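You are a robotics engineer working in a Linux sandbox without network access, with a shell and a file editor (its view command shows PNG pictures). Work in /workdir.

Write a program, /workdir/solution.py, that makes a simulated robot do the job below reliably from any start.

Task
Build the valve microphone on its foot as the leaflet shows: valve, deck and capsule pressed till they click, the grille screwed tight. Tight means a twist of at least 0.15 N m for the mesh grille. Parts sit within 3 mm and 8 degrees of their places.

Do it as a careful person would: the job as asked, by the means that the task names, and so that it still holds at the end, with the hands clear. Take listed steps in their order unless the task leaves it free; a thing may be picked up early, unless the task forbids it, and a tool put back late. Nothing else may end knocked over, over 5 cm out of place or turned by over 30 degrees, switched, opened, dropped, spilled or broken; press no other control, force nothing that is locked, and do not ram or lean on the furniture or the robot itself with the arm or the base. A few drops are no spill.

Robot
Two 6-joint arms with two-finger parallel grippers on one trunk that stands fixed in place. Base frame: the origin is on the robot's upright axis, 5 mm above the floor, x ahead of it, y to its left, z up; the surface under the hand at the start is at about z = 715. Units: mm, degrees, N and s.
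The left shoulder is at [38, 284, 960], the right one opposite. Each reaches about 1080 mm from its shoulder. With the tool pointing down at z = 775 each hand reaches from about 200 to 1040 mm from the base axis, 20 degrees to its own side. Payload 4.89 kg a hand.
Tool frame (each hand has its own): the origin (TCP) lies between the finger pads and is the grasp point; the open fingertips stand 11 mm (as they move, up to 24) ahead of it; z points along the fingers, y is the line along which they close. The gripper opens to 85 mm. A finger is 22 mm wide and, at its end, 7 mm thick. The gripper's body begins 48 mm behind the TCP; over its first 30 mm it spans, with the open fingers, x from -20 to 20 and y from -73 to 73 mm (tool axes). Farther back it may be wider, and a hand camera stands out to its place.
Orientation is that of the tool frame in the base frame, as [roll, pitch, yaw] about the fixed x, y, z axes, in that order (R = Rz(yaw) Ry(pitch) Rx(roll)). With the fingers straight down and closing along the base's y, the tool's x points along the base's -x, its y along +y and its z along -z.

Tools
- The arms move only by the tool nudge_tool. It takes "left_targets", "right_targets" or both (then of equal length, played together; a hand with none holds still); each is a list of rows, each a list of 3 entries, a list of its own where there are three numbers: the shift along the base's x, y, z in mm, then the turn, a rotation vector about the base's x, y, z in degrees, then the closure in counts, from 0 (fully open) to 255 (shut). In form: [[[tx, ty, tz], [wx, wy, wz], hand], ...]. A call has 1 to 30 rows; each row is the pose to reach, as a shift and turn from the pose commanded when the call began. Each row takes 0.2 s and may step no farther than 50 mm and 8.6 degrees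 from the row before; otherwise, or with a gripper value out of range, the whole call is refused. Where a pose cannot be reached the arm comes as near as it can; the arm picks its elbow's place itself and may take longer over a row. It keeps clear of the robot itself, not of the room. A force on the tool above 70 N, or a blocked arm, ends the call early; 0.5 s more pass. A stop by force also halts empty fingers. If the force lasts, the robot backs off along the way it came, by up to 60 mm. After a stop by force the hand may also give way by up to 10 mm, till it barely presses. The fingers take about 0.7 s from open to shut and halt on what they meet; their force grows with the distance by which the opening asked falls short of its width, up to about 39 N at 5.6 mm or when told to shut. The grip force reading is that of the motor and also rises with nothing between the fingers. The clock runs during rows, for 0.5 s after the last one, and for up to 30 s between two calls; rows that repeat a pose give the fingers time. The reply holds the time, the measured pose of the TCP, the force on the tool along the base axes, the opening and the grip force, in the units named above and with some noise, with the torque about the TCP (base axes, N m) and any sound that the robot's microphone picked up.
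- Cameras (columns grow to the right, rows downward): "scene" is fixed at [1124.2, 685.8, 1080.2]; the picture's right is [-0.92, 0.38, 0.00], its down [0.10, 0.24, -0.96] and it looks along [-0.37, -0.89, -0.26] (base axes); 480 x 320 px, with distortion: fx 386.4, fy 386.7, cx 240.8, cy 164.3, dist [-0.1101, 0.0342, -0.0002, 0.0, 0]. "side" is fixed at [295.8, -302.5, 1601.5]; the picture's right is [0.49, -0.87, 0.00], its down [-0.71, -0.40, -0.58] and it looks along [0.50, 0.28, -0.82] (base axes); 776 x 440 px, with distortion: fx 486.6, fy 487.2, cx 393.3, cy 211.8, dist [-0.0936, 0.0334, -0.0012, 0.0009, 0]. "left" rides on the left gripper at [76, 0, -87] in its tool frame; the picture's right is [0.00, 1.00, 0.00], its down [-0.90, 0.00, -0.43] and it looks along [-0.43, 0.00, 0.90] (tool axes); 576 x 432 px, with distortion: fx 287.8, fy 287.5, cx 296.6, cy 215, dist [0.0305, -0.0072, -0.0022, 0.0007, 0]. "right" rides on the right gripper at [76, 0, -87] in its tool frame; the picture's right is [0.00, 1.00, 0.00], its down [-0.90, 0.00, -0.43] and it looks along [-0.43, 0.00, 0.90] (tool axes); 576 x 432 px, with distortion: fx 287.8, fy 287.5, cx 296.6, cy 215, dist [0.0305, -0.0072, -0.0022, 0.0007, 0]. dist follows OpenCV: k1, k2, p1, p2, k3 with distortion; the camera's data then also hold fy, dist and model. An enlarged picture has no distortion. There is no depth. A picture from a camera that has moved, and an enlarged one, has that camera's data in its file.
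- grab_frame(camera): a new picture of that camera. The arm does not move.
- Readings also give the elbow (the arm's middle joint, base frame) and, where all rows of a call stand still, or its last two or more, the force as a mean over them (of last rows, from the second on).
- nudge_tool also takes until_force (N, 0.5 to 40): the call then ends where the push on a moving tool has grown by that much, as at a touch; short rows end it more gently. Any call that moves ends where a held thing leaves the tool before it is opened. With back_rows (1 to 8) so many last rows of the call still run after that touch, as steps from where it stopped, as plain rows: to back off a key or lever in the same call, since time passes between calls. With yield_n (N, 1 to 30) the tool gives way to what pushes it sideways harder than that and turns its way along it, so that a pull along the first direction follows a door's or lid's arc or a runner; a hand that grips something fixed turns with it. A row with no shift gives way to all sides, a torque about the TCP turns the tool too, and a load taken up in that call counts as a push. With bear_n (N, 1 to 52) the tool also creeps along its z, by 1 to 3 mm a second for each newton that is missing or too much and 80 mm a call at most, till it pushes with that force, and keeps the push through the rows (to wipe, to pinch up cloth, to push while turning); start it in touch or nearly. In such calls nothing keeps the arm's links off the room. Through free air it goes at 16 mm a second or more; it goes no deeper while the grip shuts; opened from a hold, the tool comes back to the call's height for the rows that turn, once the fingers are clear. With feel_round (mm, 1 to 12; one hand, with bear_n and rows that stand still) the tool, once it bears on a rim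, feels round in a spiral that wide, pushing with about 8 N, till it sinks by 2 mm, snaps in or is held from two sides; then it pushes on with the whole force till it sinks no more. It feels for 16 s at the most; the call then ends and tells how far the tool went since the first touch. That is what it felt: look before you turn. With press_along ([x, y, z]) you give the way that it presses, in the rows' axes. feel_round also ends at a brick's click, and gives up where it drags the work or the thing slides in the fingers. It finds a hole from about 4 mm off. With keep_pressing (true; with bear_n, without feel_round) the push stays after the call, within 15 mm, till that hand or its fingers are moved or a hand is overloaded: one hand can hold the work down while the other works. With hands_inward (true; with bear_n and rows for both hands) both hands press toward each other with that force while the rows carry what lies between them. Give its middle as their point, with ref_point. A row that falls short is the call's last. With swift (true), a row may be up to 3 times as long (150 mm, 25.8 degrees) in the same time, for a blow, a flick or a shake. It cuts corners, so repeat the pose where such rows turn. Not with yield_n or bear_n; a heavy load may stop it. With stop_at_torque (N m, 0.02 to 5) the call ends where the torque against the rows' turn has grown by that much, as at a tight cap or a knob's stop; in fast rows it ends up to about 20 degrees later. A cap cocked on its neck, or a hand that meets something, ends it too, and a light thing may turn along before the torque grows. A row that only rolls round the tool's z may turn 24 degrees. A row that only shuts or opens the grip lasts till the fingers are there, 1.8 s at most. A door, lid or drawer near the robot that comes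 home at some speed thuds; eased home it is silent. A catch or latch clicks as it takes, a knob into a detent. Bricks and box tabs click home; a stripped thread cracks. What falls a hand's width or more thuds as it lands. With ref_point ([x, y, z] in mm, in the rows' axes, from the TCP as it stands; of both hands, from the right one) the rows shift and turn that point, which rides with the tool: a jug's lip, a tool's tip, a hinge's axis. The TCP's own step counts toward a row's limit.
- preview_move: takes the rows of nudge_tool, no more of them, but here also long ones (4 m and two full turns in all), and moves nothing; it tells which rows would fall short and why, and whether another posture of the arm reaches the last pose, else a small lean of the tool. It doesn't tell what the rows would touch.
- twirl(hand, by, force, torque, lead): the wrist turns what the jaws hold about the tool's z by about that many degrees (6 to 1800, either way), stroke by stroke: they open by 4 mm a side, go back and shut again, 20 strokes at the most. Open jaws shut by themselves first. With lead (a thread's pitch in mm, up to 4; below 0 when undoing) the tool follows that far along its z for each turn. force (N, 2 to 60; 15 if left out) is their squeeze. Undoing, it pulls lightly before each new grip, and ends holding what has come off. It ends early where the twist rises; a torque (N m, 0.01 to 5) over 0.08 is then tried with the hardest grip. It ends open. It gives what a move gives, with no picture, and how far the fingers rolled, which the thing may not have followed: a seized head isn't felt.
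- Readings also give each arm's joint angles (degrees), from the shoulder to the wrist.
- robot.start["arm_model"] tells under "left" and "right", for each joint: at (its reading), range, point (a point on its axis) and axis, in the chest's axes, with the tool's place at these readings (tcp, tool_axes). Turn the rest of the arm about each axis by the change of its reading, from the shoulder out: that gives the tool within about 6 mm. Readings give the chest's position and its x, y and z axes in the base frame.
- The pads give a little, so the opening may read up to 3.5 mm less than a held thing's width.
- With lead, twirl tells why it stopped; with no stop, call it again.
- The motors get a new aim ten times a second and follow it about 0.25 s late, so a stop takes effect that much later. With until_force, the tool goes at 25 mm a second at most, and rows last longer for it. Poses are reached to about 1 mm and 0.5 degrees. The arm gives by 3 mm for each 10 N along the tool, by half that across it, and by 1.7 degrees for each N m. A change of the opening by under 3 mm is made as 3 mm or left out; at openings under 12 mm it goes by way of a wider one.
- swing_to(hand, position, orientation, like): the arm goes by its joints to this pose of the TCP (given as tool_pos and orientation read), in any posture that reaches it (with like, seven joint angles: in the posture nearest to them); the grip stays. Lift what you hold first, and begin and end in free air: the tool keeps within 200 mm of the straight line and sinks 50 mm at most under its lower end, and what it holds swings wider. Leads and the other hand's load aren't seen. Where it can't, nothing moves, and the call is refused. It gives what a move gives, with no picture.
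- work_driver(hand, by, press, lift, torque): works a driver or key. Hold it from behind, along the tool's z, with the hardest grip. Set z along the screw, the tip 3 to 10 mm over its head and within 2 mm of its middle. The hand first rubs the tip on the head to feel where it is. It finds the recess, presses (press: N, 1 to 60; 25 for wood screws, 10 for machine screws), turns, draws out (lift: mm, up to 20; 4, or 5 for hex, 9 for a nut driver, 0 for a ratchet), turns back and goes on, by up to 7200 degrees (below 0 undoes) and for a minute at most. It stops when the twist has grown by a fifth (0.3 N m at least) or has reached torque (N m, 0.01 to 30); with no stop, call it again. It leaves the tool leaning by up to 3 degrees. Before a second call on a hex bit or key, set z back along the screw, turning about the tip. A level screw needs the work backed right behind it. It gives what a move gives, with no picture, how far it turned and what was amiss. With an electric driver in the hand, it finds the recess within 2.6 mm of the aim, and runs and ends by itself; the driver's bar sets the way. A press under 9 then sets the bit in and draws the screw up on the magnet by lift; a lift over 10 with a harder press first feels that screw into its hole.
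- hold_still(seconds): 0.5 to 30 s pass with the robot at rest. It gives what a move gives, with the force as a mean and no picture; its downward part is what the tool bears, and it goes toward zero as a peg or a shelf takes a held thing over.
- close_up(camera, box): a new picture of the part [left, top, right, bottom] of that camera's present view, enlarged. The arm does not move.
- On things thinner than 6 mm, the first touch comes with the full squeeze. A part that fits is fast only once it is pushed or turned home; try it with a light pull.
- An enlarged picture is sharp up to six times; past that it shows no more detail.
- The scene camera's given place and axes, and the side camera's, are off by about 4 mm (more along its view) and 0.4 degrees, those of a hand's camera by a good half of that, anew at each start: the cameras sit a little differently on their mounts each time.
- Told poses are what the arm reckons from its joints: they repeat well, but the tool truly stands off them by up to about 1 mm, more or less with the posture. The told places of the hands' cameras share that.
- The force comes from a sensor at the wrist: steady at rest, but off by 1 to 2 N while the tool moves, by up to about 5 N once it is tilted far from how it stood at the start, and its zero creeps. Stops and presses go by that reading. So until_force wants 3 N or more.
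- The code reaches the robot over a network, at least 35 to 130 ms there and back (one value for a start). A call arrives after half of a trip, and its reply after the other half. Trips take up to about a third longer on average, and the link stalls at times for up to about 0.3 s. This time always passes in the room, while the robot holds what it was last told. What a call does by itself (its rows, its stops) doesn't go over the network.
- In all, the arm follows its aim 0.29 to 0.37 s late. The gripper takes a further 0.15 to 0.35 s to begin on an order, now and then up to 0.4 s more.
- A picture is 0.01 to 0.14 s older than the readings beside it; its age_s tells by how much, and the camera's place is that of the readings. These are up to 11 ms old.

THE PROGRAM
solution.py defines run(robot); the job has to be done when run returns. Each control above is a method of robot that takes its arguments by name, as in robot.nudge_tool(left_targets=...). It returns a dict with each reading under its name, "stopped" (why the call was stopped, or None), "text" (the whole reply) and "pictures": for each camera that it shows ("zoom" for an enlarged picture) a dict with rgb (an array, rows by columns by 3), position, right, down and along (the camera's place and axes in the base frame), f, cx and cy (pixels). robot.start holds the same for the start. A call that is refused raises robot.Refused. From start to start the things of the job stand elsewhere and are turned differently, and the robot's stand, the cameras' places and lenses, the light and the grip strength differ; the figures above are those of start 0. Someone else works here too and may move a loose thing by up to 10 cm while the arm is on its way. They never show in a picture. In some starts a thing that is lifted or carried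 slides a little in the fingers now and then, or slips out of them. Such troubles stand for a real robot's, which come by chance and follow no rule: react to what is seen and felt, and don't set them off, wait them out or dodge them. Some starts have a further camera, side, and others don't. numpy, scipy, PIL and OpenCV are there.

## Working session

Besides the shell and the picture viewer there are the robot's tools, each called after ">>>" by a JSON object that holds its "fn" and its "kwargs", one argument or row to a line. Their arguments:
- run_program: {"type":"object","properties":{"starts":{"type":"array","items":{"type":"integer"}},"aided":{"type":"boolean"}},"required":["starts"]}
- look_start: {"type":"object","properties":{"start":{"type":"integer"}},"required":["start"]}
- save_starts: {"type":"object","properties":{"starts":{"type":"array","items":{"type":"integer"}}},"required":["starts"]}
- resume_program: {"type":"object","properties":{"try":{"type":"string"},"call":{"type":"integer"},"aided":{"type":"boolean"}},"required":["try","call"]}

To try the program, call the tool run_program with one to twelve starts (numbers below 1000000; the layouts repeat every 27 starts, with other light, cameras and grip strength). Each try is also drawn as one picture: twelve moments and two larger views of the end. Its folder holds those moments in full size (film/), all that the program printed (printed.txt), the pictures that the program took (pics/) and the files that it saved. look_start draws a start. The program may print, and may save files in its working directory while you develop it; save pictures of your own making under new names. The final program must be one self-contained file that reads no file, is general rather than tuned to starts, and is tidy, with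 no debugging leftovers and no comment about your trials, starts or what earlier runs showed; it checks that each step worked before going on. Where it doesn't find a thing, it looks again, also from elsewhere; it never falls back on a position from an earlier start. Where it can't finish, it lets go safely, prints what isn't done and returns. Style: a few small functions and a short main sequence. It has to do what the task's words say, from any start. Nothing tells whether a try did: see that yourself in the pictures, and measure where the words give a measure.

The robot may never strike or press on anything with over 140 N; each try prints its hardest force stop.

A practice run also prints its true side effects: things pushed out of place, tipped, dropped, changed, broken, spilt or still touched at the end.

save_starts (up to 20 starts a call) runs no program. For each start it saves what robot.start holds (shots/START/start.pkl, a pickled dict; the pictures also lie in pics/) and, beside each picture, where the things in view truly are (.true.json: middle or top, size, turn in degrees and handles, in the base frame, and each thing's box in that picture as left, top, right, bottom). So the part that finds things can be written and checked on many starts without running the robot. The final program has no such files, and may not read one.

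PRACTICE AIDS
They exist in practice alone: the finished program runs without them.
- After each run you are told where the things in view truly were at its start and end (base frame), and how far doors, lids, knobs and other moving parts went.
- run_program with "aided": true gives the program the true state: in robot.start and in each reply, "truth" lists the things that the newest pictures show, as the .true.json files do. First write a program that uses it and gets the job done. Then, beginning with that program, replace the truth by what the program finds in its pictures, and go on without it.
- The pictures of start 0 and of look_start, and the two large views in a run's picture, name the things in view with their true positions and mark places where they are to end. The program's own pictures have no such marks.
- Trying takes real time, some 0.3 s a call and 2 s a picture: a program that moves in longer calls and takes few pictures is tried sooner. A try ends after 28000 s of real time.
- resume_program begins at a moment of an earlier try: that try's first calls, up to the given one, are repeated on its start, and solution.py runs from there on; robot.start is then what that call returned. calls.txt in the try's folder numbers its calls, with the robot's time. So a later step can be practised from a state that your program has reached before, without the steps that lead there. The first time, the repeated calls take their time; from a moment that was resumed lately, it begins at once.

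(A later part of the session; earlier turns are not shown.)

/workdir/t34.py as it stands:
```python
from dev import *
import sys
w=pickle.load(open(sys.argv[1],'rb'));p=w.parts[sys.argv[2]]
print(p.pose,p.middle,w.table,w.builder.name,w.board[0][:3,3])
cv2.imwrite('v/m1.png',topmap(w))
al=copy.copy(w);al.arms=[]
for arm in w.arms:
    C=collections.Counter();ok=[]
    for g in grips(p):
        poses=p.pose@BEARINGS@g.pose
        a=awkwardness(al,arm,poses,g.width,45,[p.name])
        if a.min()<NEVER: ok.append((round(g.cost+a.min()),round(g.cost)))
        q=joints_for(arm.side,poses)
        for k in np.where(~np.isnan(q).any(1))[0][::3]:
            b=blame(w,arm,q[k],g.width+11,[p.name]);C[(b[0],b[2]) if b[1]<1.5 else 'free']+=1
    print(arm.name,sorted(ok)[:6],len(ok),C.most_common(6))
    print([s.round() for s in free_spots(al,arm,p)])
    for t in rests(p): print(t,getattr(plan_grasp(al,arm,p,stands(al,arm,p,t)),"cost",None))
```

```bash
cd /workdir && ls runs/102_start114/ && cat runs/102_start114/printed.txt | tail -40 | cut -c1-200 && cat src/p9*.py
```

```text
calls.txt
dbg
film
film.png
log.txt
pics
printed.txt
solution.py
w175.pkl
w208.pkl
w290.pkl
w382.pkl
w459.pkl
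w536.pkl
w628.pkl
w705.pkl
w782.pkl
Mishap: the card cannot be gripped where it seems to be
Mishap: the card cannot be gripped where it seems to be
Mishap: the card cannot be gripped where it seems to be
Mishap: the card cannot be gripped where it seems to be
Mishap: the card cannot be gripped where it seems to be
Mishap: the card cannot be gripped where it seems to be
Mishap: the card cannot be gripped where it seems to be
Mishap: the card cannot be gripped where it seems to be
EXC RuntimeError('too many mishaps')
built 1 t 1132.9 real 1517 can@161 card@208 MB 294


# ---------------------------------------------------------------- handling the parts

def fit_nearby(part, views, others):
    """The part as the views show it, at most two centimetres from where it was thought to be."""
    poses = [shift(*part.middle) @ turn(z=angle) @ shift(*-part.middle) @ part.pose for angle in (0, -5, 5)]
    fit = best([slide(placed(part, pose), views, grid(18, 1.2), others) for pose in poses], 1)[0]
    fit.swell = 0
    locate(fit, views, [4, 4, 3, 3, 3, 0.01, 1], fit.pose[:3, :3], others, 85, slack=5, reaches=(1.3, 0.8, 0.5, 0.3))
    return fit


def close_views(world, arm, part):
    """Two views of a loose part; only one if they are too alike to tell its distance."""
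    views = (views_of(world, arm, part.middle, part.reach + 16, (200, 260), 2, 20)
             or views_of(world, arm, part.middle, part.reach + 16, (330, 400), 2, 12))
    sights = [unit(view.pose[:3, 3] - part.middle) for view in views]
    return views if len(views) > 1 and norm(sights[0] - sights[1]) > 0.14 else views[-1:]


def examine(world, arm, part):
    """Measure a loose part from close by; gives it as it is, and the views."""
    others, spin_known, part.spin_known = world.others(part), part.spin_known, False
    arm.open_to(85)
    views = close_views(world, arm, part)
    fits = [way for start in both_ways(part) for way in both_ways(fit_nearby(start, views, others))]
    part = max((slide(fit, views, hiders=others) for fit in fits), key=lambda fit: fit.evidence)
    if abs(part.pose[2, 2]) > 0.999:
        upright = turn(*np.degrees(np.cross(part.pose[:3, 2], UP)) * np.sign(part.pose[2, 2]))
        part.pose = shift(*part.middle) @ upright @ shift(*-part.middle) @ part.pose
    spread = [1, 1, 1, sway(part), sway(part), 0.01, 0.5]
    if locate(part, views, spread, part.pose[:3, :3], others, 85) < 0.38 or abs(part.swell) > 4.5:
        raise Lost('the %s is not where it was' % part.name)
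    if part.name == 'card':
        part = keyed(part, views, others)
    elif spin_known and part.pose[2, 2] > 0.999:
        part.spin_known = True
    else:
        part.pose = part.pose @ turn(z=bearing(part.pose[2, :3]))
    world.parts[part.name] = part
    return part, views


def both_ways(part):
    """The part, and the part turned end for end, unless it lies on its side as a hand has put it."""
    laid = part.handled and abs(part.pose[2, 2]) < 0.3
    return [part] if laid else [part, placed(part, part.pose @ end_for_end(part))]


def sway(part):
    """By how many degrees a loose part's axis may be off: not at all if it stands squarely."""
    return 0.01 if abs(part.pose[2, 2]) > 0.9999 else 0.5


def keyed(part, views, hiders=()):
    """The part, turned so that its two holes lie as the views show them."""
    part = spun(part, views, hiders, range(0, 180, 2))
    locate(part, views, [0.5, 0.5, 0.5, sway(part), sway(part), 4, 0.01], part.pose[:3, :3], hiders)
    return part


def pick(world, arm, part, grip, views, final):
    """Take the part with this grip, after a last look, and lift it."""
    arm.opening = min(grip.width + OPENING, 85)
    arm.open_to(arm.opening)
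    travel(world, arm, part.pose @ grip.pose @ shift(z=-STANDOFF))
    last, others = arm.look(part.middle, part.reach + 10), world.others(part)
    spread = [1, 1, 1, sway(part), sway(part), 2 if part.name == 'card' else 0.01, 0.7]
    if locate(copy.copy(part), [last], spread, part.pose[:3, :3], others, arm.width, slack=2) < 0.33:
        raise Lost('the %s has been moved' % part.name)
    locate(part, views + [last], spread, part.pose[:3, :3], others, arm.width)
    arm.go(part.pose @ grip.pose @ shift(z=-25), until_force=8)
    arm.go(part.pose @ grip.pose, mm=2.5, until_force=6)
    if norm((part.pose @ grip.pose - arm.pose)[:3, 3]) > 3:
        raise Trouble('the hand does not get to the %s' % part.name)
    held = inv(arm.pose) @ part.pose
    held[1, 3] -= apply(held, grip.pose[None, :3, 3] * UP)[0, 1]
    arm.open_to(grip.width - 8 if part.name == 'foam' else 0)
    if abs(arm.width + 2 - grip.width) > 4.5 and part.name != 'foam':
        raise Lost('the fingers missed the %s' % part.name)
    part.pose, part.handled = arm.pose @ held, True
    world.uses[grip.kind] += 1
    if final:
        check_hold(arm, part, others, spin=0.01, swell=0.5)
    arm.part, arm.held = part, inv(arm.pose) @ part.pose
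    lift(world, arm)


def lift(world, arm):
    """Raise the held part till it is free; let go if it holds fast."""
    name = arm.part.name
    if arm.move(shift(z=headroom(world, arm.part, arm.part.pose)) @ arm.pose, mm=5, until_force=6)['stopped']:
        let_go(arm)
        raise Lost('the %s does not come free' % name)


def slipped(arm, part, views):
    """The best match of the held part, if it has slid or swung between the pads."""
    moves = grid(21, 1.4) @ arm.pose[:3, [0, 2, 1]].T
    poses = [arm.pose @ turn(y=angle) @ inv(arm.pose) @ part.pose for angle in range(-24, 25, 4)]
    return max((slide(placed(part, pose), views, moves) for pose in poses), key=lambda fit: fit.evidence)


def fit_in_hand(arm, part, views, hiders, spin, swell):
    """The held part as the views show it, and their support; only clear signs make it slid or turned far."""
    across, axis, fit = arm.pose[:3, 1], part.pose[:3, 2], copy.copy(part)
    axes = Rotation.from_matrix(np.c_[np.cross(across, axis), across, axis]).as_matrix()
    spread = [0.6, 0.5, 0.6, 0.1, 1, spin, swell]
    support = locate(fit, views, spread, axes, hiders, arm.width, slack=1.5)
    slid = slipped(arm, part, views)
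    rival = locate(slid, views, [2, 0.5, 2, 0.3, 4, spin, swell], axes, width=arm.width,
                   reaches=(2, 1.3, 0.8, 0.5, 0.3, 0.2))
    near, far = (norm(difference(part.pose, each.pose), axis=1) @ (0.01, 0.015) for each in (fit, slid))
    if rival > support + np.clip(0.06 + far - near, 0.03, 0.2):
        fit, support = slid, rival
    if spin > 1:
        turned = spun(fit, views, angles=range(-36, 37, 2))
        if turned.evidence > slide(fit, views).evidence + 8:
            return turned, locate(turned, views, spread, axes, width=arm.width)
    return fit, support


def check_hold(arm, part, hiders=(), spin=2, swell=0.1):
    """See how the part now sits between the fingers; of the squeezed foam, only that it is there."""
    views = [arm.look(part.middle, part.reach + 9)]
    if part.name == 'foam':
        fit, support = part, hue_share(part, views)
    else:
        fit, support = fit_in_hand(arm, part, views, hiders, spin if part.name == 'card' else 0.01, swell)
    if support < 0.28:
        raise Lost('the %s does not sit in the fingers as it should' % part.name)
    part.pose, part.swell, arm.held = fit.pose, fit.swell, inv(arm.pose) @ fit.pose


def let_go(arm):
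    """Open the fingers a little and draw them back."""
    arm.part = None
    arm.open_to(arm.opening)
    arm.go(arm.pose @ shift(z=-STANDOFF), mm=15)


def best_turn(world, arm, goals):
    """Of these poses for the held part, the one with the most room for the arm."""
    rise = headroom(world, arm.part, goals[0])
    poses = np.array(goals) @ inv(arm.held)
    costs = awkwardness(world, arm, poses, arm.width + 2, rise) + outlook(world, arm.part, np.array(goals))
    if costs.min() >= NEVER:
        raise NoWay('the %s cannot be put there with this grip' % arm.part.name)
    return goals[np.argmin(costs + 0.2 * norm(poses[:, :3, 0] - arm.pose[:3, 0], axis=1))]


def set_down(world, arm):
    """Put the held part on a free spot: upright if the grip allows, else on its side."""
    part, pads_level = arm.part, turn(z=-bearing(arm.held[2 if abs(arm.held[2, 2]) < 0.7 else 0, :3]))
    for tilts in (*rests(part), (180,)):
        with contextlib.suppress(NoWay):
            goals = np.vstack([spins(stand) for stand in stands(world, arm, part, tilts)])
            goal = best_turn(world, arm, goals @ pads_level)
            travel(world, arm, shift(z=45) @ goal @ inv(arm.held))
            arm.move(shift(z=8) @ goal @ inv(arm.held), mm=5, until_force=4)
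            arm.move(shift(z=-8) @ goal @ inv(arm.held), mm=1.5, until_force=3)
            return let_go(arm)
    raise NoWay('there is no place to put the %s down' % part.name)


def show_underside(world, arm):
    """Let the other hand's camera find the holes under the held deck."""
    viewer, deck = world.partner(arm), arm.part
    poses = [frame((x, 30 * arm.side + y, world.table + z)) @ turn(z=-yaw * arm.side) @ turn(y=-tilt) @ DOWN
             for z in (230, 280) for y in (0, 100) for x in (560, 480) for yaw, tilt in ((90, 60), (70, 70))]
    poses = [pose for pose in poses if world.clearance(arm, joints_for(arm.side, pose[None]))[0] > 30]
    for _ in visit(world, arm, poses):
        spots = viewpoints(world, viewer, deck.middle, (260, 310), 999, (50, 60, 70, 80), (0,), 25)
        spots.sort(key=lambda pose: unit((pose @ viewer.eye)[:3, 3] - deck.middle) @ deck.pose[:3, 2])
        for _ in visit(world, viewer, spots[:6:2]):
            views, fit = [viewer.look(deck.middle, deck.reach + 14)], copy.copy(deck)
            if locate(fit, views, [4, 4, 4, 1, 1, 0.01, 0.5], fit.pose[:3, :3], slack=9) > 0.35:
                spin = turn(z=difference(deck.pose, keyed(fit, views).pose)[1] @ deck.pose[:3, 2])
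                arm.held, deck.spin_known = arm.held @ spin, True
                return park(world, viewer, world.foot.middle)
        park(world, viewer, world.foot.middle)
    raise Trouble('the holes under the deck were not seen')


def plan_fetch(world, arms, part, reluctance):
    """The arm and the grip to take the part with, and whether it can be built in with that grip."""
    options = [(0, world.builder, None)] + [
        (reluctance * (k + 1) + 10 * (arm is not world.builder), arm, tilts)
        for k, tilts in enumerate(rests(part)) for arm in arms if k == 0 or part.pose[2, 2] < 0.5]
    cost, chosen = np.inf, (None, None, False)
    for extra, arm, tilts in options:
        if arm in arms and extra < cost:
            grip = plan_grasp(world, arm, part, stands(world, arm, part, tilts) if tilts else seats(world, part))
            if grip and grip.cost + extra < cost:
                cost, chosen = grip.cost + extra, (arm, grip, not tilts)
    return chosen


def choose_arm(world, part, reluctance):
    """The arm that is to take the part, or None. If neither has room, less is allowed for the blur of the clutter."""
    for daring in (0, 20):
        world.daring = daring
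        armless = copy.copy(world)
        armless.arms = []
        arm, _, _ = plan_fetch(armless, [world.builder, world.partner(world.builder)], part, reluctance)
        if arm:
            return arm
    return None


def fetch(world, name, may_clear=True):
    """End with the part in the building hand, held so that it can be built in; turn or pass it over if need be."""
    for reluctance in (25, 30, 40, 60, 120, 240):
        arm = choose_arm(world, world.parts[name], reluctance)
        if not arm:
            if may_clear and make_room(world, world.parts[name]):
                continue
            break
        park(world, world.partner(arm), world.parts[name].middle)
        part, views = examine(world, arm, world.parts[name])
        _, grip, final = plan_fetch(world, [arm], part, reluctance)
        if grip:
            pick(world, arm, part, grip, views, final)
            if final:
                return
            set_down(world, arm)
    raise Lost('the %s cannot be gripped where it seems to be' % name)


def make_room(world, part):
    """Move the loose part that lies nearest to this one to a free spot; tells whether any was in the way."""
    gap, name = min([(part.distance(apply(other.pose, other.rim)).min(), other.name)
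                     for other in world.others(part) if other.name in SEATS], default=(NEVER, None))
    if gap < 50:
        fetch(world, name, may_clear=False)
        set_down(world, world.builder)
    return gap < 50


# ---------------------------------------------------------------- building

# How far above its seat a part may stand before it is pressed or screwed home.
PROUD = collections.defaultdict(float, valve=7.3, deck=2.5, capsule=2.5, grille=6.5, foam=35)
CLICK_FORCES, GENTLE_FORCES = (12, 20, 28, 36, 44) + (52,) * 10, (7,)
TOLERANCE, SLIDE, SNUG, TIGHT, THREAD, STROKE_STEP = 2.5, 4, 0.075, 0.15, 1400, 8


def check_foot(world, arm, part):
    """Measure the foot under this part, from where the hand stands; tells whether it is still about in its place."""
    foot = copy.copy(world.foot)
    foot.pose = shift(z=world.level(foot.middle[None])[0] - foot.pose[2, 3]) @ foot.pose
    views = [arm.look(foot.pose[:3, 3] + UP * 0.45 * foot.height, 0.9 * foot.reach)]
    there = locate(foot, views, [2, 2, 0.15, 0.01, 0.01, 2, 0.3], hiders=[part], width=arm.width, slack=6,
                   reaches=(1.3, 0.8, 0.5, 0.3, 0.2)) > 0.45
    if there:
        world.parts['foot'] = foot
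    return there


def lower(world, arm, spin, wary):
    """Bring the held part over its seat and down, if wary only with the foot in sight; tells whether it got there."""
    name, proud = arm.part.name, max(PROUD[arm.part.name], TOLERANCE)
    height, guided = np.array(SEATS[name]) * world.size
    goals = [pose for seat in seats(world, arm.part) for pose in spins(seat)[::HALF_TURN if name in KEYED else 1]]
    seat, held = turn(z=spin) @ inv(world.foot.pose) @ best_turn(world, arm, goals), arm.held

    def tool(above):
        return world.foot.pose @ shift(z=above) @ seat @ inv(arm.held)
    travel(world, arm, tool(world.foot.height - height + 20))
    for above in sorted({world.foot.height + 12, guided + 6}, reverse=True):
        arm.ease(tool(above - height), until_force=5)
        check_hold(arm, arm.part)
        if (not check_foot(world, arm, arm.part) and wary) or norm(difference(held, arm.held)[1]) > 8:
            return False
    arm.go(tool(guided - height + 3))
    arm.move(tool(proud - 7.5 if name == 'foam' else -6), mm=2.5, until_force=4)
    for feel in (0, 0, 1.5, 2.5):
        if arm.pose[2, 3] > tool(proud)[2, 3]:
            if feel:
                arm.bear([arm.pose] * 3, 9, feel_round=feel)
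            deeper = shift(z=(tool(-12) - arm.pose)[2, 3]) @ arm.pose
            arm.move(deeper, mm=2.5, until_force=17 if name == 'valve' else 9)
    *aside, above = (arm.pose - tool(0))[:3, 3]
    return -4.5 < above < proud and norm(aside) < 4


def guide_foam(arm):
    """Let the squeezed foam become round again, and guide it down between the fingers so that it does not cock."""
    foam, arm.part = arm.part, None
    arm.open_to(2 * foam.radius - 2)
    arm.move(shift(z=-21) @ arm.pose, mm=2.5, until_force=4)


def peel_off(arm):
    """Open by steps while the hand sinks, so that a pad that clings cannot lift the part off."""
    width, arm.part = arm.width, None
    for gap in (3, 8, 14, 22):
        arm.opening = width + gap
        arm.open_to(arm.opening, sink=1.6)


def insert(world, arm):
    """Put the held part on the foot and let go of it."""
    part = arm.part
    for attempt, spin in enumerate((0, 0, 4, -4)):
        if lower(world, arm, spin, wary=not attempt):
            break
        lift(world, arm)
        if not check_foot(world, arm, part):
            seek_foot(world, arm)
    else:
        raise Trouble('the %s does not go into its place' % part.name)
    if part.name == 'foam':
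        guide_foam(arm)
    elif part.name in ('deck', 'grille'):
        peel_off(arm)
    let_go(arm)
    if not check_seat(world, arm, part, PROUD[part.name] + TOLERANCE):
        raise Trouble('the %s sits askew' % part.name)


def above_seat(world, part):
    """How far above its seat the part stands; NEVER unless it is upright on the foot's axis."""
    middle = shift(z=part.height / 2)
    offsets = [inv(seat @ middle) @ part.pose @ middle for seat in seats(world, part)]
    return min(abs(o[2, 3]) if norm(o[:2, 3]) < 3 and o[2, 2] > 0.99 else NEVER for o in offsets)


def check_seat(world, arm, part, allowed):
    """Tell whether a part on the foot stands at most so far above its seat; in doubt, look from more sides."""
    views, heights = [arm.look(part.middle, part.reach + 20)], np.outer(np.arange(-PROUD[part.name] - 4, 8, 0.7), UP)
    for doubt in (1, 0):
        if not doubt:
            views += views_of(world, arm, part.middle, part.reach + 20, (220, 280), 2, 20)
            if not check_foot(world, arm, part):
                seek_foot(world, arm)
        fits = [slide(way, views, heights, [world.foot]) for way in (both_ways(part) if part.name == 'can' else [part])]
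        fit = max(fits, key=lambda fit: fit.evidence)
        support = locate(fit, views, [0.5, 0.5, 3, 0.5, 0.5, 0.01, 0.2], hiders=[world.foot], width=arm.width, slack=2)
        if support > 0.4 + 0.18 * doubt and above_seat(world, fit) < allowed - doubt:
            break
    if support <= 0.4:
        raise Lost('the %s is not on the foot' % part.name)
    part.pose = fit.pose
    return above_seat(world, part) < allowed


def push(arm, goal, forces):
    """Push down along the upright line through the goal, harder and then rocking, till it clicks; then ease off."""
    for k, force in enumerate(forces):
        rock = 0.25 * max(k - 6, 0) * turn(z=90 * k)[:3, 0]
        arm.bear([shift(*rock + UP * (arm.pose - goal)[2, 3]) @ goal] * 10, force)
        if arm.clicks_owed <= 0 or (goal - arm.pose)[2, 3] > 10:
            break
    arm.bear([arm.pose] * 10, 5)


def press(world, arm, part, forces):
    """Push on the part's top with the shut fingers."""
    top = SEATS[part.name][0] * part.size + part.height
    options = [(3 * cost + extra, pose) for *tilt, cost in TILTS[:9]
               for poses in [spins(world.foot.pose) @ pads_at(top + 1, 0, *tilt)]
               for pose, extra in zip(poses, awkwardness(world, arm, poses, 0, 40, [part.name], back=0)
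                                      + 0.2 * norm(poses[:, :3, 0] - arm.pose[:3, 0], axis=1))]
    cost, goal = min(options, key=lambda option: option[0])
    if cost >= NEVER:
        raise NoWay('there is no room to press the %s' % part.name)
    arm.open_to(0)
    travel(world, arm, shift(z=PROUD[part.name] + 20) @ goal)
    arm.move(shift(z=-8) @ goal, mm=2.5, until_force=4)
    push(arm, goal, forces)
    arm.go(shift(z=35) @ goal, mm=10)
    arm.open_to(60)


def plan_stroke(world, arm, grille):
    """The tool poses of as long a clockwise stroke on the grille's upper end as the arm can make."""
    axis, width = seats(world, grille)[0], 2 * grille.radius
    axis[:2, 3] = grille.pose[:2, 3]
    turns = np.array([turn(z=-angle) for angle in range(0, 600, STROKE_STEP)])
    for *tilt, _ in TILTS:
        poses = axis @ turns @ pads_at(34 * grille.size, width, *tilt)
        free = awkwardness(world, arm, poses, 85 - OPENING, 30, [grille.name]) < 15
        runs = [[pose for pose, _ in run] for usable, run in itertools.groupby(zip(poses, free), lambda pair: pair[1])
                if usable]
        if runs and len(max(runs, key=len)) > 7:
            return max(runs, key=len)[:26]
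    raise NoWay('there is no room to turn the grille')


def strokes(world, arm, grille, degrees):
    """Bring the hand over the grille, again and again, to turn it so far clockwise; yields the stroke's poses."""
    stroke, arm.opening = plan_stroke(world, arm, grille)[::np.sign(degrees)], 85
    travel(world, arm, stroke[0] @ shift(z=-STANDOFF))
    for _ in range(0, abs(degrees), STROKE_STEP * (len(stroke) - 1)):
        reached = np.argmin([norm(difference(arm.pose, pose)[1]) for pose in stroke])
        unhindered(arm.follow(shift(z=30) @ stroke[reached::-1]))
        yield stroke


def at_height(arm, poses):
    """The poses, brought to just under the height at which the tool stands."""
    return shift(z=(arm.pose - poses[0])[2, 3] - 1) @ poses


@contextlib.contextmanager
def pinching(arm, grille, pose, squeeze=85):
    """Hold the grille for a while from this tool pose, with the opening so much under its width."""
    arm.open_to(85)
    arm.go(pose, mm=4, until_force=6)
    arm.open_to(2 * grille.radius - squeeze)
    if abs(arm.width + 2 - 2 * grille.radius) > 4.5:
        raise Lost('the fingers missed the grille')
    yield
    arm.open_to(85)


def wind_up(arm, stroke, zero):
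    """Turn in small steps till the twist is well above what is asked, or the hold gives; gives the torques read."""
    twists = [TIGHT]
    steps = (pose for pair in zip(stroke, stroke[1:])
             for pose in between(*pair, degrees=1.2 if twists[-1] > SNUG else STROKE_STEP / 2 + 1))
    for pose in steps:
        unhindered(arm.bear(at_height(arm, [pose] * 3), 14 if max(twists[-3:]) > SNUG else 7))
        twists.append(arm.torque[2] - zero)
        firm = min(twists[-4:]) > 1.6 * TIGHT or twists[-1] > 2 * TIGHT
        if firm or arm.clicks_owed > 0 or (pose - arm.pose)[2, 3] > SLIDE:
            break
    return zero + np.array(twists[1:])


def tighten(arm, grille, stroke, squeeze):
    """One stroke with the grille between the fingers; tells how it then sits."""
    zero = arm.torque[2]
    with pinching(arm, grille, stroke[0], squeeze):
        torques = wind_up(arm, stroke, zero)
        slid = (stroke[0] - arm.pose)[2, 3] > SLIDE
    twists = torques - arm.torque[2]
    if twists[-1] > 1.55 * TIGHT:
        return 'tight'
    return 'snug' if twists.max() > SNUG or slid else 'loose'


def run_down(arm, grille, stroke):
    """One stroke with the fingertips on top, since a grip may pry the deck loose; tells how the grille then sits."""
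    arm.open_to(1.3 * grille.radius)
    zero = arm.torque[2]
    if not arm.move(shift(z=6) @ stroke[0], mm=2.5, until_force=4)['stopped']:
        raise Lost('the fingers missed the grille')
    arm.bear([arm.pose] * 5, 12)
    stopped = arm.bear(at_height(arm, stroke[1:]), 12, stop_at_torque=1.25 * SNUG)['stopped']
    torque = zero + 1.6 * SNUG if stopped else arm.torque[2]
    arm.move(shift(z=20) @ arm.pose)
    return 'snug' if torque - arm.torque[2] > SNUG else 'loose'


def screw(world, arm, grille):
    """Run the grille down and tighten it with no more squeeze than it takes; bearing down keeps the foot still."""
    state, squeeze = 'loose', 3.5
    for k, stroke in enumerate(strokes(world, arm, grille, 3 * THREAD)):
        overdue = (k - 3) * STROKE_STEP * len(stroke) > THREAD
        if state == 'loose' and not overdue:
            state = run_down(arm, grille, stroke)
        else:
            state = tighten(arm, grille, stroke if state == 'loose' else stroke[:6], squeeze)
            squeeze *= 1.7 if state == 'snug' else 1
        if state == 'tight' or arm.clicks_owed > 0:
            break
    else:
        raise Trouble('the grille does not get tight')
    let_go(arm)
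    if arm.clicks_owed > 0:
        reseat_deck(world, arm, grille)
        raise Trouble('the deck came loose under the grille')


def reseat_deck(world, arm, grille):
    """Undo the grille and push the deck home with it; the deck does not click while the thread holds."""
    for stroke in strokes(world, arm, grille, -THREAD):
        with pinching(arm, grille, stroke[0]):
            arm.bear(at_height(arm, stroke), 12)
    with pinching(arm, grille, arm.pose):
        push(arm, arm.pose, CLICK_FORCES[:6])
    let_go(arm)
    if arm.clicks_owed > 0:
        press(world, arm, grille, CLICK_FORCES[:6])


def build_in(world, name):
    """Do one step of the leaflet."""
    arm = world.builder
    if name not in world.parts:
        raise Lost('the %s has not been found' % name)
    if above_seat(world, world.parts[name]) >= PROUD[name] + TOLERANCE:
        fetch(world, name)
        arm.clicks_owed = max(arm.clicks_owed, int(name in CLICKING))
        if name == 'deck':
            show_underside(world, arm)
        park(world, world.partner(arm), world.foot.middle)
        insert(world, arm)
    part = world.parts[name]
    if name == 'grille':
        screw(world, arm, part)
    elif arm.clicks_owed > 0 or above_seat(world, part) >= TOLERANCE:
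        press(world, arm, part, CLICK_FORCES if name in CLICKING else GENTLE_FORCES)
    if not (check_seat(world, arm, part, TOLERANCE) or name in CLICKING) or arm.clicks_owed > 0:
        raise Trouble('the %s did not go home' % name)
    world.parts['foot'] = Part('foot', world.size, world.foot.pose, (*world.foot.built, world.parts.pop(name).name))


# ---------------------------------------------------------------- the job

# A measurement that has nothing to work on ends in a ValueError or an IndexError.
SETBACKS = (Trouble, ValueError, IndexError)


def empty_hands(world):
    """Put down what a hand still holds, and open it."""
    for arm in world.arms:
        if arm.part:
            lift(world, arm)
            set_down(world, arm)
        elif arm.closure:
            let_go(arm)
        arm.open_to(85)


def insist(world, task, *names):
    """Do a task; after a mishap, free the hands, seek what was lost and begin again."""
    mishap, lost = None, False
    for attempt in range(9):
        try:
            if mishap:
                empty_hands(world)
            if names and attempt % 3 == 2:
                lost = True
                seek_foot(world, world.builder)
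            if names and lost and not find_parts(world, names):
                raise Lost('the %s is nowhere to be seen' % names)
            lost = False
            return task(world, *names)
        except SETBACKS as trouble:
            print('Mishap:', trouble)
            mishap, lost = trouble, lost or isinstance(trouble, Lost)
            world.mishaps += [arm.pose for arm in world.arms]
    raise mishap


def withdraw(world):
    empty_hands(world)
    for arm in world.arms if world.parts else ():
        park(world, arm, world.foot.middle)


def run(robot):
    world = World([Arm(robot, name) for name in SIDES])
    try:
        insist(world, survey)
        for name in SEATS:
            insist(world, build_in, name)
    except SETBACKS as trouble:
        print('Stopped, because %s. Not built in: %s.' % (trouble, ', '.join(world.to_do)))
    with contextlib.suppress(*SETBACKS):
        insist(world, withdraw)
```

```bash
cd /workdir && python3 t34.py runs/102_start114/w290.pkl card 2>&1 | tail -30 | cut -c1-400; cat dev.py | head -80
```

```text
[[  -0.66   -0.75   -0.    962.25]
 [   0.75   -0.66    0.01 -222.64]
 [  -0.01    0.      1.    741.77]
 [   0.      0.      0.      1.  ]] [ 962.22 -222.59  748.49] 729.8297070701897 left [ 800.86 -109.51  741.8 ]
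left [] 0 []
[array([542., -26., 730.]), array([ 542., -126.,  730.]), array([762.,  34., 730.])]
(0,) None
(65, -65) None
right [] 0 [(('clutter', 64), 218), (('clutter', 62), 31), (('floor', 64), 23), (('floor', 46), 19), (('foot', 46), 13)]
[array([542., -26., 730.]), array([762.,  34., 730.]), array([ 542., -106.,  730.])]
(0,) None
(65, -65) None
import os,re,pickle,glob,json,numpy as np,cv2
import mic
from mic import *
np.set_printoptions(suppress=True,linewidth=200,precision=2)
def start_no(): return int(re.search(r'start(\d+)',os.getcwd()).group(1))
def short(n): return {'windscreen':'foam'}.get(n.split()[-1],n.split()[-1])
def truth_of(s):
    th={}
    for f in glob.glob(f'/workdir/shots/{s}/pics/*.true.json'):
        for t in json.load(open(f))['things']: th[short(t['name'])]=t
    f=f'/workdir/runs/008_start{s}/out.pkl'
    if os.path.exists(f):
        for k,t in pickle.load(open(f,'rb'))[0].items(): th.setdefault(short(k),t)
    return th
N=[0]
def show(view,parts,tag,hiders=(),width=None):
    im=(np.sqrt(view.rgb[...,::-1]/255)*255).astype('u1').copy()
    for p in parts:
        e=visible_edges(p,view,hiders,width)
        if len(e)==0: continue
        uv,n=view.trace(inv(view.pose)@p.pose,e)
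        for q in uv: cv2.circle(im,tuple(np.round(q*16).astype(int).clip(-9999,99999).tolist()),10,(0,255,0),-1,cv2.LINE_AA,4)
    cv2.putText(im,tag,(3,14),0,.5,(0,255,255),1)
    os.makedirs('dbg',exist_ok=True);N[0]+=1;cv2.imwrite(f'dbg/{N[0]:03d}_{tag.split()[0]}.jpg',im)
def aim(arm,point,axes,distance):
    "tool pose with these axes whose camera looks at point"
    return frame(point-axes[:3,:3]@(arm.eye[:3,3]+distance*arm.eye[:3,2]),axes[:3,:3])
class Count:
    "robot proxy that knows the time of the last reply"
    def __init__(s,r): s.r=r;s.start=r.start;s.Refused=r.Refused;s.n=0
    def __getattr__(s,k):
        f=getattr(s.r,k)
        def g(**a): s.n+=1;return f(**a)
        return g
def save(robot,world,tag,*more):
    r=robot.hold_still(seconds=.5)
    for a in world.arms: a.robot=None
    os.makedirs('/workdir/ck',exist_ok=True)
    pickle.dump((world,more),open(f'/workdir/ck/{start_no()}_{r["time"]}.pkl','wb'))
    for a in world.arms: a.robot=robot
    print('CHECKPOINT',tag,'call',robot.n,'t',r['time'],flush=True)
def load(robot):
    t=robot.start['time'];f=min(glob.glob(f'/workdir/ck/{start_no()}_*.pkl'),key=lambda f:abs(float(f[:-4].split('_')[-1])-t))
    print('loaded',f,t);world,more=pickle.load(open(f,'rb'))
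    for a in world.arms: a.robot=robot;a.read(robot.start)
    return world,more
def _get(v):
    d={k:x for k,x in v.__dict__.items() if k in('rgb','matrix','tool','eye','f','centre','size')};d['rgb']=cv2.imencode('.png',v.rgb)[1];return d
def _lget(l): return l.args
def _lset(l,a): l.__init__((a["x"],0),a["opaque"],a["profile"],1) if isinstance(a,dict) else l.__init__(a[0] if isinstance(a[0],tuple) else (a[0],0),*a[1:])
_linit=Lathe.__init__
def _linit2(l,*a): _linit(l,*a);l.args=a
Lathe.__init__=_linit2;Lathe.__getstate__=_lget;Lathe.__setstate__=_lset
def _set(v,d): v.__dict__.update(d);v.rgb=cv2.imdecode(d['rgb'],1)
View.__getstate__=_get;View.__setstate__=_set
def _cget(c): return {k:x for k,x in c.__dict__.items() if k!='field'}
def _cset(c,d): c.__dict__.update(d);c.field=c.CELL*distance_field(c.solid)
Clutter.__getstate__=_cget;Clutter.__setstate__=_cset
def _aget(a): return {k:x for k,x in a.__dict__.items() if k!='robot'}
Arm.__getstate__=_aget
def true_foot(T):
    v=T['valve'];return frame(v['centre'][:2]+[v['foot_top_z'][0]])@turn(z=v['yaw'])@shift(105)
def offline(n,k=None):
    w=pickle.load(open(f'/workdir/data/y{n}.pkl','rb'));m=pickle.load(open(f'/workdir/data/m{n}.pkl','rb'));w.margin=0
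    for a,q in zip(w.arms,m['joints']): a.part=None;a.pose=chain(a.side,q)[0]
    w.builder=w.arms[m['k'] if k is None else k]
    w.parts={k:Part(k,p.size,p.pose) for k,p in w.parts.items()};redraw(w)
    pose, half = w.board
    w.ground = cv2.convexHull(np.float32([*apply(pose, grid(1, 2) * (*half, 0)), *(part.middle for part in w.parts.values())])[:, :2].copy())
    for part in w.others(w.foot):
        up=part.pose[2,:3];part.pose=part.pose@turn(z=np.degrees(np.arctan2(up[1], up[0])))
    return w
def blame(w,arm,q,width,ignore):
    c,r=robot_balls(arm.side,q,width);d={'floor':w.floor(c)-r,'clutter':w.clutter.distance(c)-r-6.3}
    for p in w.parts.values():
        if p.name not in ignore: d[p.name]=p.distance(c)-r
    k=min(d,key=lambda k:d[k].min());i=d[k].argmin();return k,round(float(d[k][i]),1),int(r[i]),c[i].round().tolist()
def topmap(w,tag=''):
    h=w.clutter.solid.sum(-1)*10+w.clutter.CORNER[2]-w.table
    im=cv2.applyColorMap((h.clip(0,400)/400*255).astype('u1'),cv2.COLORMAP_JET);im[h<10]=40
```

```bash
cd /workdir && cat src/p4*.py src/p5*.py
```

```text
# ---------------------------------------------------------------- depth from three pictures

def texture(view):
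    """The picture's fine detail, evened out in contrast."""
    grey = toned(view.rgb).mean(2)
    detail = grey - cv2.GaussianBlur(grey, (0, 0), 3)
    return detail / np.sqrt(cv2.GaussianBlur(detail ** 2, (0, 0), 3) + 0.03 ** 2)


def stereo(views):
    """The depth at every second pixel of the first view, where the two others bear it out; else 0."""
    first, nearness = views[0], np.arange(0, 1 / 170, 5e-5)
    own, *others = (texture(view) for view in views)

    def mean(picture):
        return cv2.blur(picture, (11, 11))[::2, ::2]

    def likeness(view, other, near):
        relative = inv(view.pose) @ first.pose
        warp = view.matrix @ (relative[:3, :3] + near * np.outer(relative[:3, 3], UP)) @ inv(first.matrix)
        moved = cv2.warpPerspective(other, warp, first.size.tolist(), flags=cv2.INTER_LINEAR | cv2.WARP_INVERSE_MAP)
        return mean(moved * own) / np.sqrt(mean(moved ** 2) + 0.02)
    scores = np.array([np.minimum(*(likeness(view, other, near) for view, other in zip(views[1:], others)))
                       for near in nearness]) / np.sqrt(mean(own ** 2) + 0.02)
    best = np.clip(scores.argmax(0), 1, len(nearness) - 2)
    before, peak, after = (np.take_along_axis(scores, best[None] + k, 0)[0] for k in (-1, 0, 1))
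    rival = functools.reduce(np.maximum, (score * (abs(best - k) > 4) for k, score in enumerate(scores)))
    sure = (peak > 0.6) & (peak > rival + 0.15) & (best > 8) & (peak >= before) & (peak >= after)
    sure = cv2.filterSpeckles((best * sure).astype(np.int16), 0, 30, 1)[0] > 0
    exact = best + np.clip(0.5 * (before - after) / np.minimum(before - 2 * peak + after, -1e-6), -0.5, 0.5)
    return sure / (nearness[1] * exact)


class Scan:
    """The points in the room that three nearby views show, without those on the arms."""

    def __init__(self, views, arms):
        self.view, self.depth = views[0], stereo(views)
        v, u = np.nonzero(self.depth)
        rays = np.c_[2 * u, 2 * v, np.ones(len(u))] @ inv(self.view.matrix).T
        points, eye = apply(self.view.pose, rays * self.depth[v, u, None]), self.view.pose[:3, 3]
        centres, radii = (np.concatenate(both) for both in zip(*(robot_balls(a.side, a.joints, 85) for a in arms)))
        large = (norm(centres - eye, axis=1) > 200) & (radii > 10)
        free = ~np.concatenate([behind(eye, some, centres[large], radii[large] + 25)
                                for some in np.array_split(apply(self.view.pose, rays * 2000), 20)])
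        self.depth[v, u] *= free
        self.points = points[free & ((points > (220, -1000, 600)) & (points < (1350, 1000, 1500))).all(1)]

    def votes(self, points):
        """1 for points that this scan saw too, -1 for those that it looked through."""
        seen = apply(inv(self.view.pose), points)
        pixels = self.view.pixels(seen)
        shown = self.view.shows(pixels) & (seen[:, 2] > 0)
        u, v = (pixels * shown[:, None] / 2).astype(int).T
        depth, tolerance = self.depth[v, u] * shown, 10 + 0.03 * seen[:, 2]
        return (depth > 0) * (1 * (abs(depth - seen[:, 2]) < tolerance) - (depth > seen[:, 2] + 2 * tolerance))


def cloud(scans):
    """The points that, like their neighbours, no other scan contradicts."""
    points = np.vstack([scan.points for scan in scans])
    votes = sum(scan.votes(points) for scan in scans)
    tree = cKDTree(points)
    nearby = np.concatenate([votes[tree.query(some, 30)[1]].mean(1) for some in np.array_split(points, 20)])
    return points[(votes > 0) & (nearby > 0.7)]


def table_height(points):
    near = points[(points[:, 0] < 950) & (abs(points[:, 2] - 720) < 50), 2]
    counts, levels = np.histogram(near, np.arange(670, 771))
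    counts = ndimage.gaussian_filter1d(counts * 1.0, 1.5)
    peaks = (counts == ndimage.maximum_filter1d(counts, 7)) & (counts > 0.4 * counts.max())
    return levels[peaks.argmax()] + 0.5


def distance_field(solid):
    """How many cells each cell is from the nearest solid one."""
    flat = np.array([cv2.distanceTransform(np.uint8(~layer), cv2.DIST_L2, 0) ** 2 for layer in solid])
    layers = np.arange(len(solid), dtype='f4')[:, None, None]
    return np.sqrt([(flat + (layers - layer) ** 2).min(0) for layer in layers])


class Clutter:
    """All that stands on the bench, as solid cells. A tall thing whose top was not seen is taken to go on upward."""
    CELL, CORNER, SHAPE = 10, np.array([200, -1000, 680]), (116, 201, 83)

    def __init__(self, points, table, scans):
        counts = np.zeros(self.SHAPE, 'f4')
        np.add.at(counts, self.cells(points[points[:, 2] > table + 28]), 1)
        solid = (counts > 0) & (ndimage.uniform_filter(counts, 3) * 27 > 11.5)
        groups = ndimage.label(ndimage.maximum_filter(solid, (5, 5, 9)))[0]
        levels = self.CORNER[2] + self.CELL * np.arange(self.SHAPE[2])
        solid &= np.isin(groups, groups[..., levels < table + 100])
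        tops = (levels * solid).max(-1)
        high = np.argwhere(tops > table + 110)
        feet = np.c_[self.CORNER[:2] + self.CELL * high, tops[tuple(high.T)]]
        above = (feet[:, None] + UP * np.arange(20, 200, 10)[:, None]).reshape(-1, 3)
        seen_through = sum(scan.votes(above) < 0 for scan in scans).reshape(-1, 18).sum(1) > 2
        open_ended = tuple(high[~seen_through].T)
        solid[open_ended] |= levels > tops[open_ended][:, None]
        tops[open_ended] = levels[-1]
        self.towers = self.CORNER[:2] + self.CELL * np.argwhere(tops > table + 300)
        bridged = ndimage.minimum_filter1d(ndimage.maximum_filter1d(solid | (levels < table), 31), 23)
        self.solid = bridged & (levels <= tops[..., None])
        self.field = self.CELL * distance_field(self.solid)

    def cells(self, points):
        cells = np.clip(((points - self.CORNER) / self.CELL + 0.5).astype(int), 0, np.array(self.SHAPE) - 1)
        return tuple(np.moveaxis(cells, -1, 0))

    def distance(self, points):
        return self.field[self.cells(points)] + np.maximum(self.CORNER[0] - points[..., 0], 0)


# ---------------------------------------------------------------- keeping clear

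LINK_RADII = (62, 62, 64, 46, 46, 46)
MAST_PLACE, MAST_RADIUS = (-55, 0), 25
BOARD_THICKNESS = 12


def robot_balls(side, joints, width, load=None):
    """Centres and radii of the balls that make up an arm, with the points of a load in its tool frame."""
    poses, links = chain(side, joints)
    hand = hand_balls(round(width))
    if load is not None:
        hand = np.vstack([hand, np.c_[load, np.zeros(len(load))]])
    centres, radii = [apply(poses, hand[:, :3])], [hand[:, 3]]
    for ends, radius, count in zip(links, LINK_RADII, (12, 4, 15, 6, 5, 5)):
        centres.append(np.linspace(*ends, count, axis=-2))
        radii.append(np.full(count, radius))
    return np.concatenate(centres, -2), np.concatenate(radii)


def thinned(radii):
    """The indices of all large balls, and of some of the small ones."""
    return np.flatnonzero((radii > 12) | (np.arange(len(radii)) % 7 == 0))


class World:
    """What is known of the bench: its height, the board, the parts and whatever else stands there."""

    def __init__(self, arms):
        self.arms, self.parts, self.scans, self.mishaps, self.uses = arms, {}, [], [], collections.Counter()
        self.table, self.board, self.clutter, self.margin, self.daring = 850, None, None, 0, 0
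        self.builder = self.size = self.ground = None

    @property
    def foot(self):
        return self.parts['foot']

    @property
    def to_do(self):
        return list(SEATS)[len(self.foot.built) if self.parts else 0:]

    def partner(self, arm):
        return self.arms[arm is self.arms[0]]

    def others(self, part):
        """The other parts, beginning with the foot."""
        return [other for other in self.parts.values() if other.name != part.name]

    def beyond_board(self, points):
        pose, half = self.board
        return norm(np.maximum(abs(apply(inv(pose), points)[..., :2]) - half, 0), axis=-1)

    def level(self, points):
        """The height of the table or the board under the points."""
        return self.table + BOARD_THICKNESS * (self.beyond_board(points) == 0)

    def floor(self, points):
        """Distance from the table top and the board."""
        height = points[..., 2] - self.table
        if self.board is None:
            return height
        beyond, above = self.beyond_board(points), height - BOARD_THICKNESS
        return np.minimum(height, np.where(above > 0, np.hypot(beyond, above), np.where(beyond > 0, beyond, above)))

    def clearance(self, arm, joints, width=None, ignore=()):
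        """The least distance from the arm and its load, at these joint angles, to anything else.

        With a width it is the room for close work with that opening: the load is left out, and
        distances count the more, the better the thing's place is known.
        """
        reachable, close = ~np.isnan(joints).any(-1), width is not None
        width, load = (width, None) if close else (arm.width, arm.load)
        centres, radii = robot_balls(arm.side, joints[reachable], width, load)
        exact, rough = (np.where(radii < 4, 5, 2), 0.4) if close else (np.ones(len(radii)), 1)
        gaps = (self.floor(centres) - radii) * exact
        gaps = np.minimum(gaps, norm(centres[..., :2] - MAST_PLACE, axis=-1) - MAST_RADIUS - radii)
        if self.clutter:
            margin = self.margin - self.daring
            gaps = np.minimum(gaps, (self.clutter.distance(centres) - radii - margin) * rough - close)
        for part in self.parts.values():
            if part.name not in ignore and part is not arm.part:
                near = np.nonzero(norm(centres - part.middle, axis=-1) < part.reach + radii + 30)
                gap = (part.distance(centres[near]) - radii[near[1]]) * (exact[near[1]] if part.name == 'foot' else 1)
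                gaps[near] = np.minimum(gaps[near], gap)
        for other in self.arms:
            if other is not arm and other.name not in ignore:
                theirs, sizes = robot_balls(other.side, other.joints, other.width, other.load)
                theirs, sizes = theirs[thinned(sizes)], sizes[thinned(sizes)]
                for k in thinned(radii):
                    gaps[:, k] = np.minimum(gaps[:, k], (cdist(centres[:, k], theirs) - sizes).min(1) - radii[k] - 40)
        result = np.full(reachable.shape, -99.0)
        result[reachable] = gaps.min(-1)
        return result


def joint_line(start, goal):
    return np.linspace(start, goal, int(abs(goal - start) @ (1, 1, 0.7, 0.4, 0.4, 0.2) / 2) + 2)


def detour(arm, pose, k, random):
    """The k-th try at a pose by which to leave or reach this one: above it, anywhere round it, or drawn in."""
    if k <= 5:
        return shift(z=40 * k) @ pose
    out = (pose[:3, 3] - arm_base(arm.side)) * (1, 1, 0)
    move = random.normal(size=3) * 12 * (k % 10) if k % 3 else unit(out) * random.uniform(260, 450) - out
    return shift(*move + UP * random.uniform(0, 200)) @ pose


def route(world, arm, goal):
    """Joint angles along a clear way to the goal pose: straight, or over things, or by a detour."""
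    start, end = arm.joints, joints_for(arm.side, goal, leeway=4)
    if np.isnan(end).any():
        raise NoWay('a pose is out of reach')
    margins = world.clearance(arm, np.array([start, end])) - 1
    random = np.random.default_rng(0)
    for k in range(300):
        detours = [detour(arm, pose, k, random) for pose in (arm.pose, goal)]
        corners = [start, *(q for q in joints_for(arm.side, np.array(detours)) if k and not np.isnan(q).any()), end]
        way = np.vstack([joint_line(a, b) for a, b in zip(corners, corners[1:])])
        gained = 1.3 * np.arange(len(way))
        wanted = np.minimum(20 - k / 22, np.minimum(margins[0] + gained, margins[1] + gained[::-1]))
        if all((world.clearance(arm, way[::n]) > wanted[::n]).all() for n in (7, 1)):
            return way
    raise NoWay('no clear way for the %s arm' % arm.name)


def waypoints(arm, way):
    """Tool poses along these joint angles, as far apart as the arm can follow in one row."""
    joints = np.vstack([way[0], *(np.linspace(a, b, 4)[1:] for a, b in zip(way, way[1:]))])
    poses, kept = chain(arm.side, joints)[0], [0]
    for k in range(1, len(poses) - 1):
        move, rotation = difference(poses[kept[-1]], poses[k + 1])
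        if norm(move) > 42 or norm(rotation) > 8 or abs(joints[k + 1] - joints[kept[-1]]).max() > 11:
            kept.append(k)
    return list(poses[kept])


def travel(world, arm, goal):
    """Take the tool to the goal through free air; if it meets something, go back and allow more room."""
    rows = waypoints(arm, route(world, arm, goal))
    reply = arm.follow(rows[1:] + [goal, goal])
    if re.search('blocked|force', reply['stopped'] or ''):
        reached = np.argmin([norm(np.concatenate(difference(row, arm.pose))) for row in rows])
        arm.follow(rows[max(reached - 1, 0)::-1])
        world.margin += 10
    unhindered(reply)


def visit(world, arm, poses):
    """Go to each of the poses to which there is a way."""
    for pose in poses:
        with contextlib.suppress(NoWay):
            travel(world, arm, pose)
            yield pose


def viewpoints(world, arm, point, distances, count, pitches=(-12, 0, 12), leans=(0, 12, 24, 36), room=35):
    """Tool poses from which the hand's camera sees the point, from sides that differ as much as they can."""
    sideways = unit(np.cross(point - arm_base(arm.side), UP))
    fan = [turn(z=angle)[:3, :3] @ sideways * lean for lean in leans for angle in (0, 50, -50)[:3 if lean > 20 else 1]]
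    axes = (np.array([turn(*lean) for lean in fan])[:, None, None]
            @ np.array([turn(z=yaw) for yaw in range(-135, 136, 15)])[:, None]
            @ np.array([turn(y=-pitch) @ DOWN for pitch in pitches])).reshape(-1, 4, 4)
    sight = arm.eye[:3, :3] @ unit(np.array([0, -0.2, 1]))
    poses = np.vstack([shift(*point) @ axes @ shift(*-arm.eye[:3, 3] - d * sight) for d in distances])
    ways = poses[:, :3, :3] @ sight
    usable = (ways[:, 2] < -0.8) | (min(pitches) > 45)
    usable[usable] = world.clearance(arm, joints_for(arm.side, poses[usable])) > room
    poses, ways, chosen = poses[usable], ways[usable], []
    marks = np.c_[ways, 0.25 * poses[:, :3, 0]]
    gaps = 1 - norm(ways - ways.sum(0) / max(len(ways), 1), axis=1)
    for _ in range(min(count, len(poses))):
        distance = norm(marks - marks[gaps.argmax()], axis=1)
        chosen.append(poses[gaps.argmax()])
        gaps = distance if len(chosen) == 1 else np.minimum(gaps, distance)
    return chosen
```

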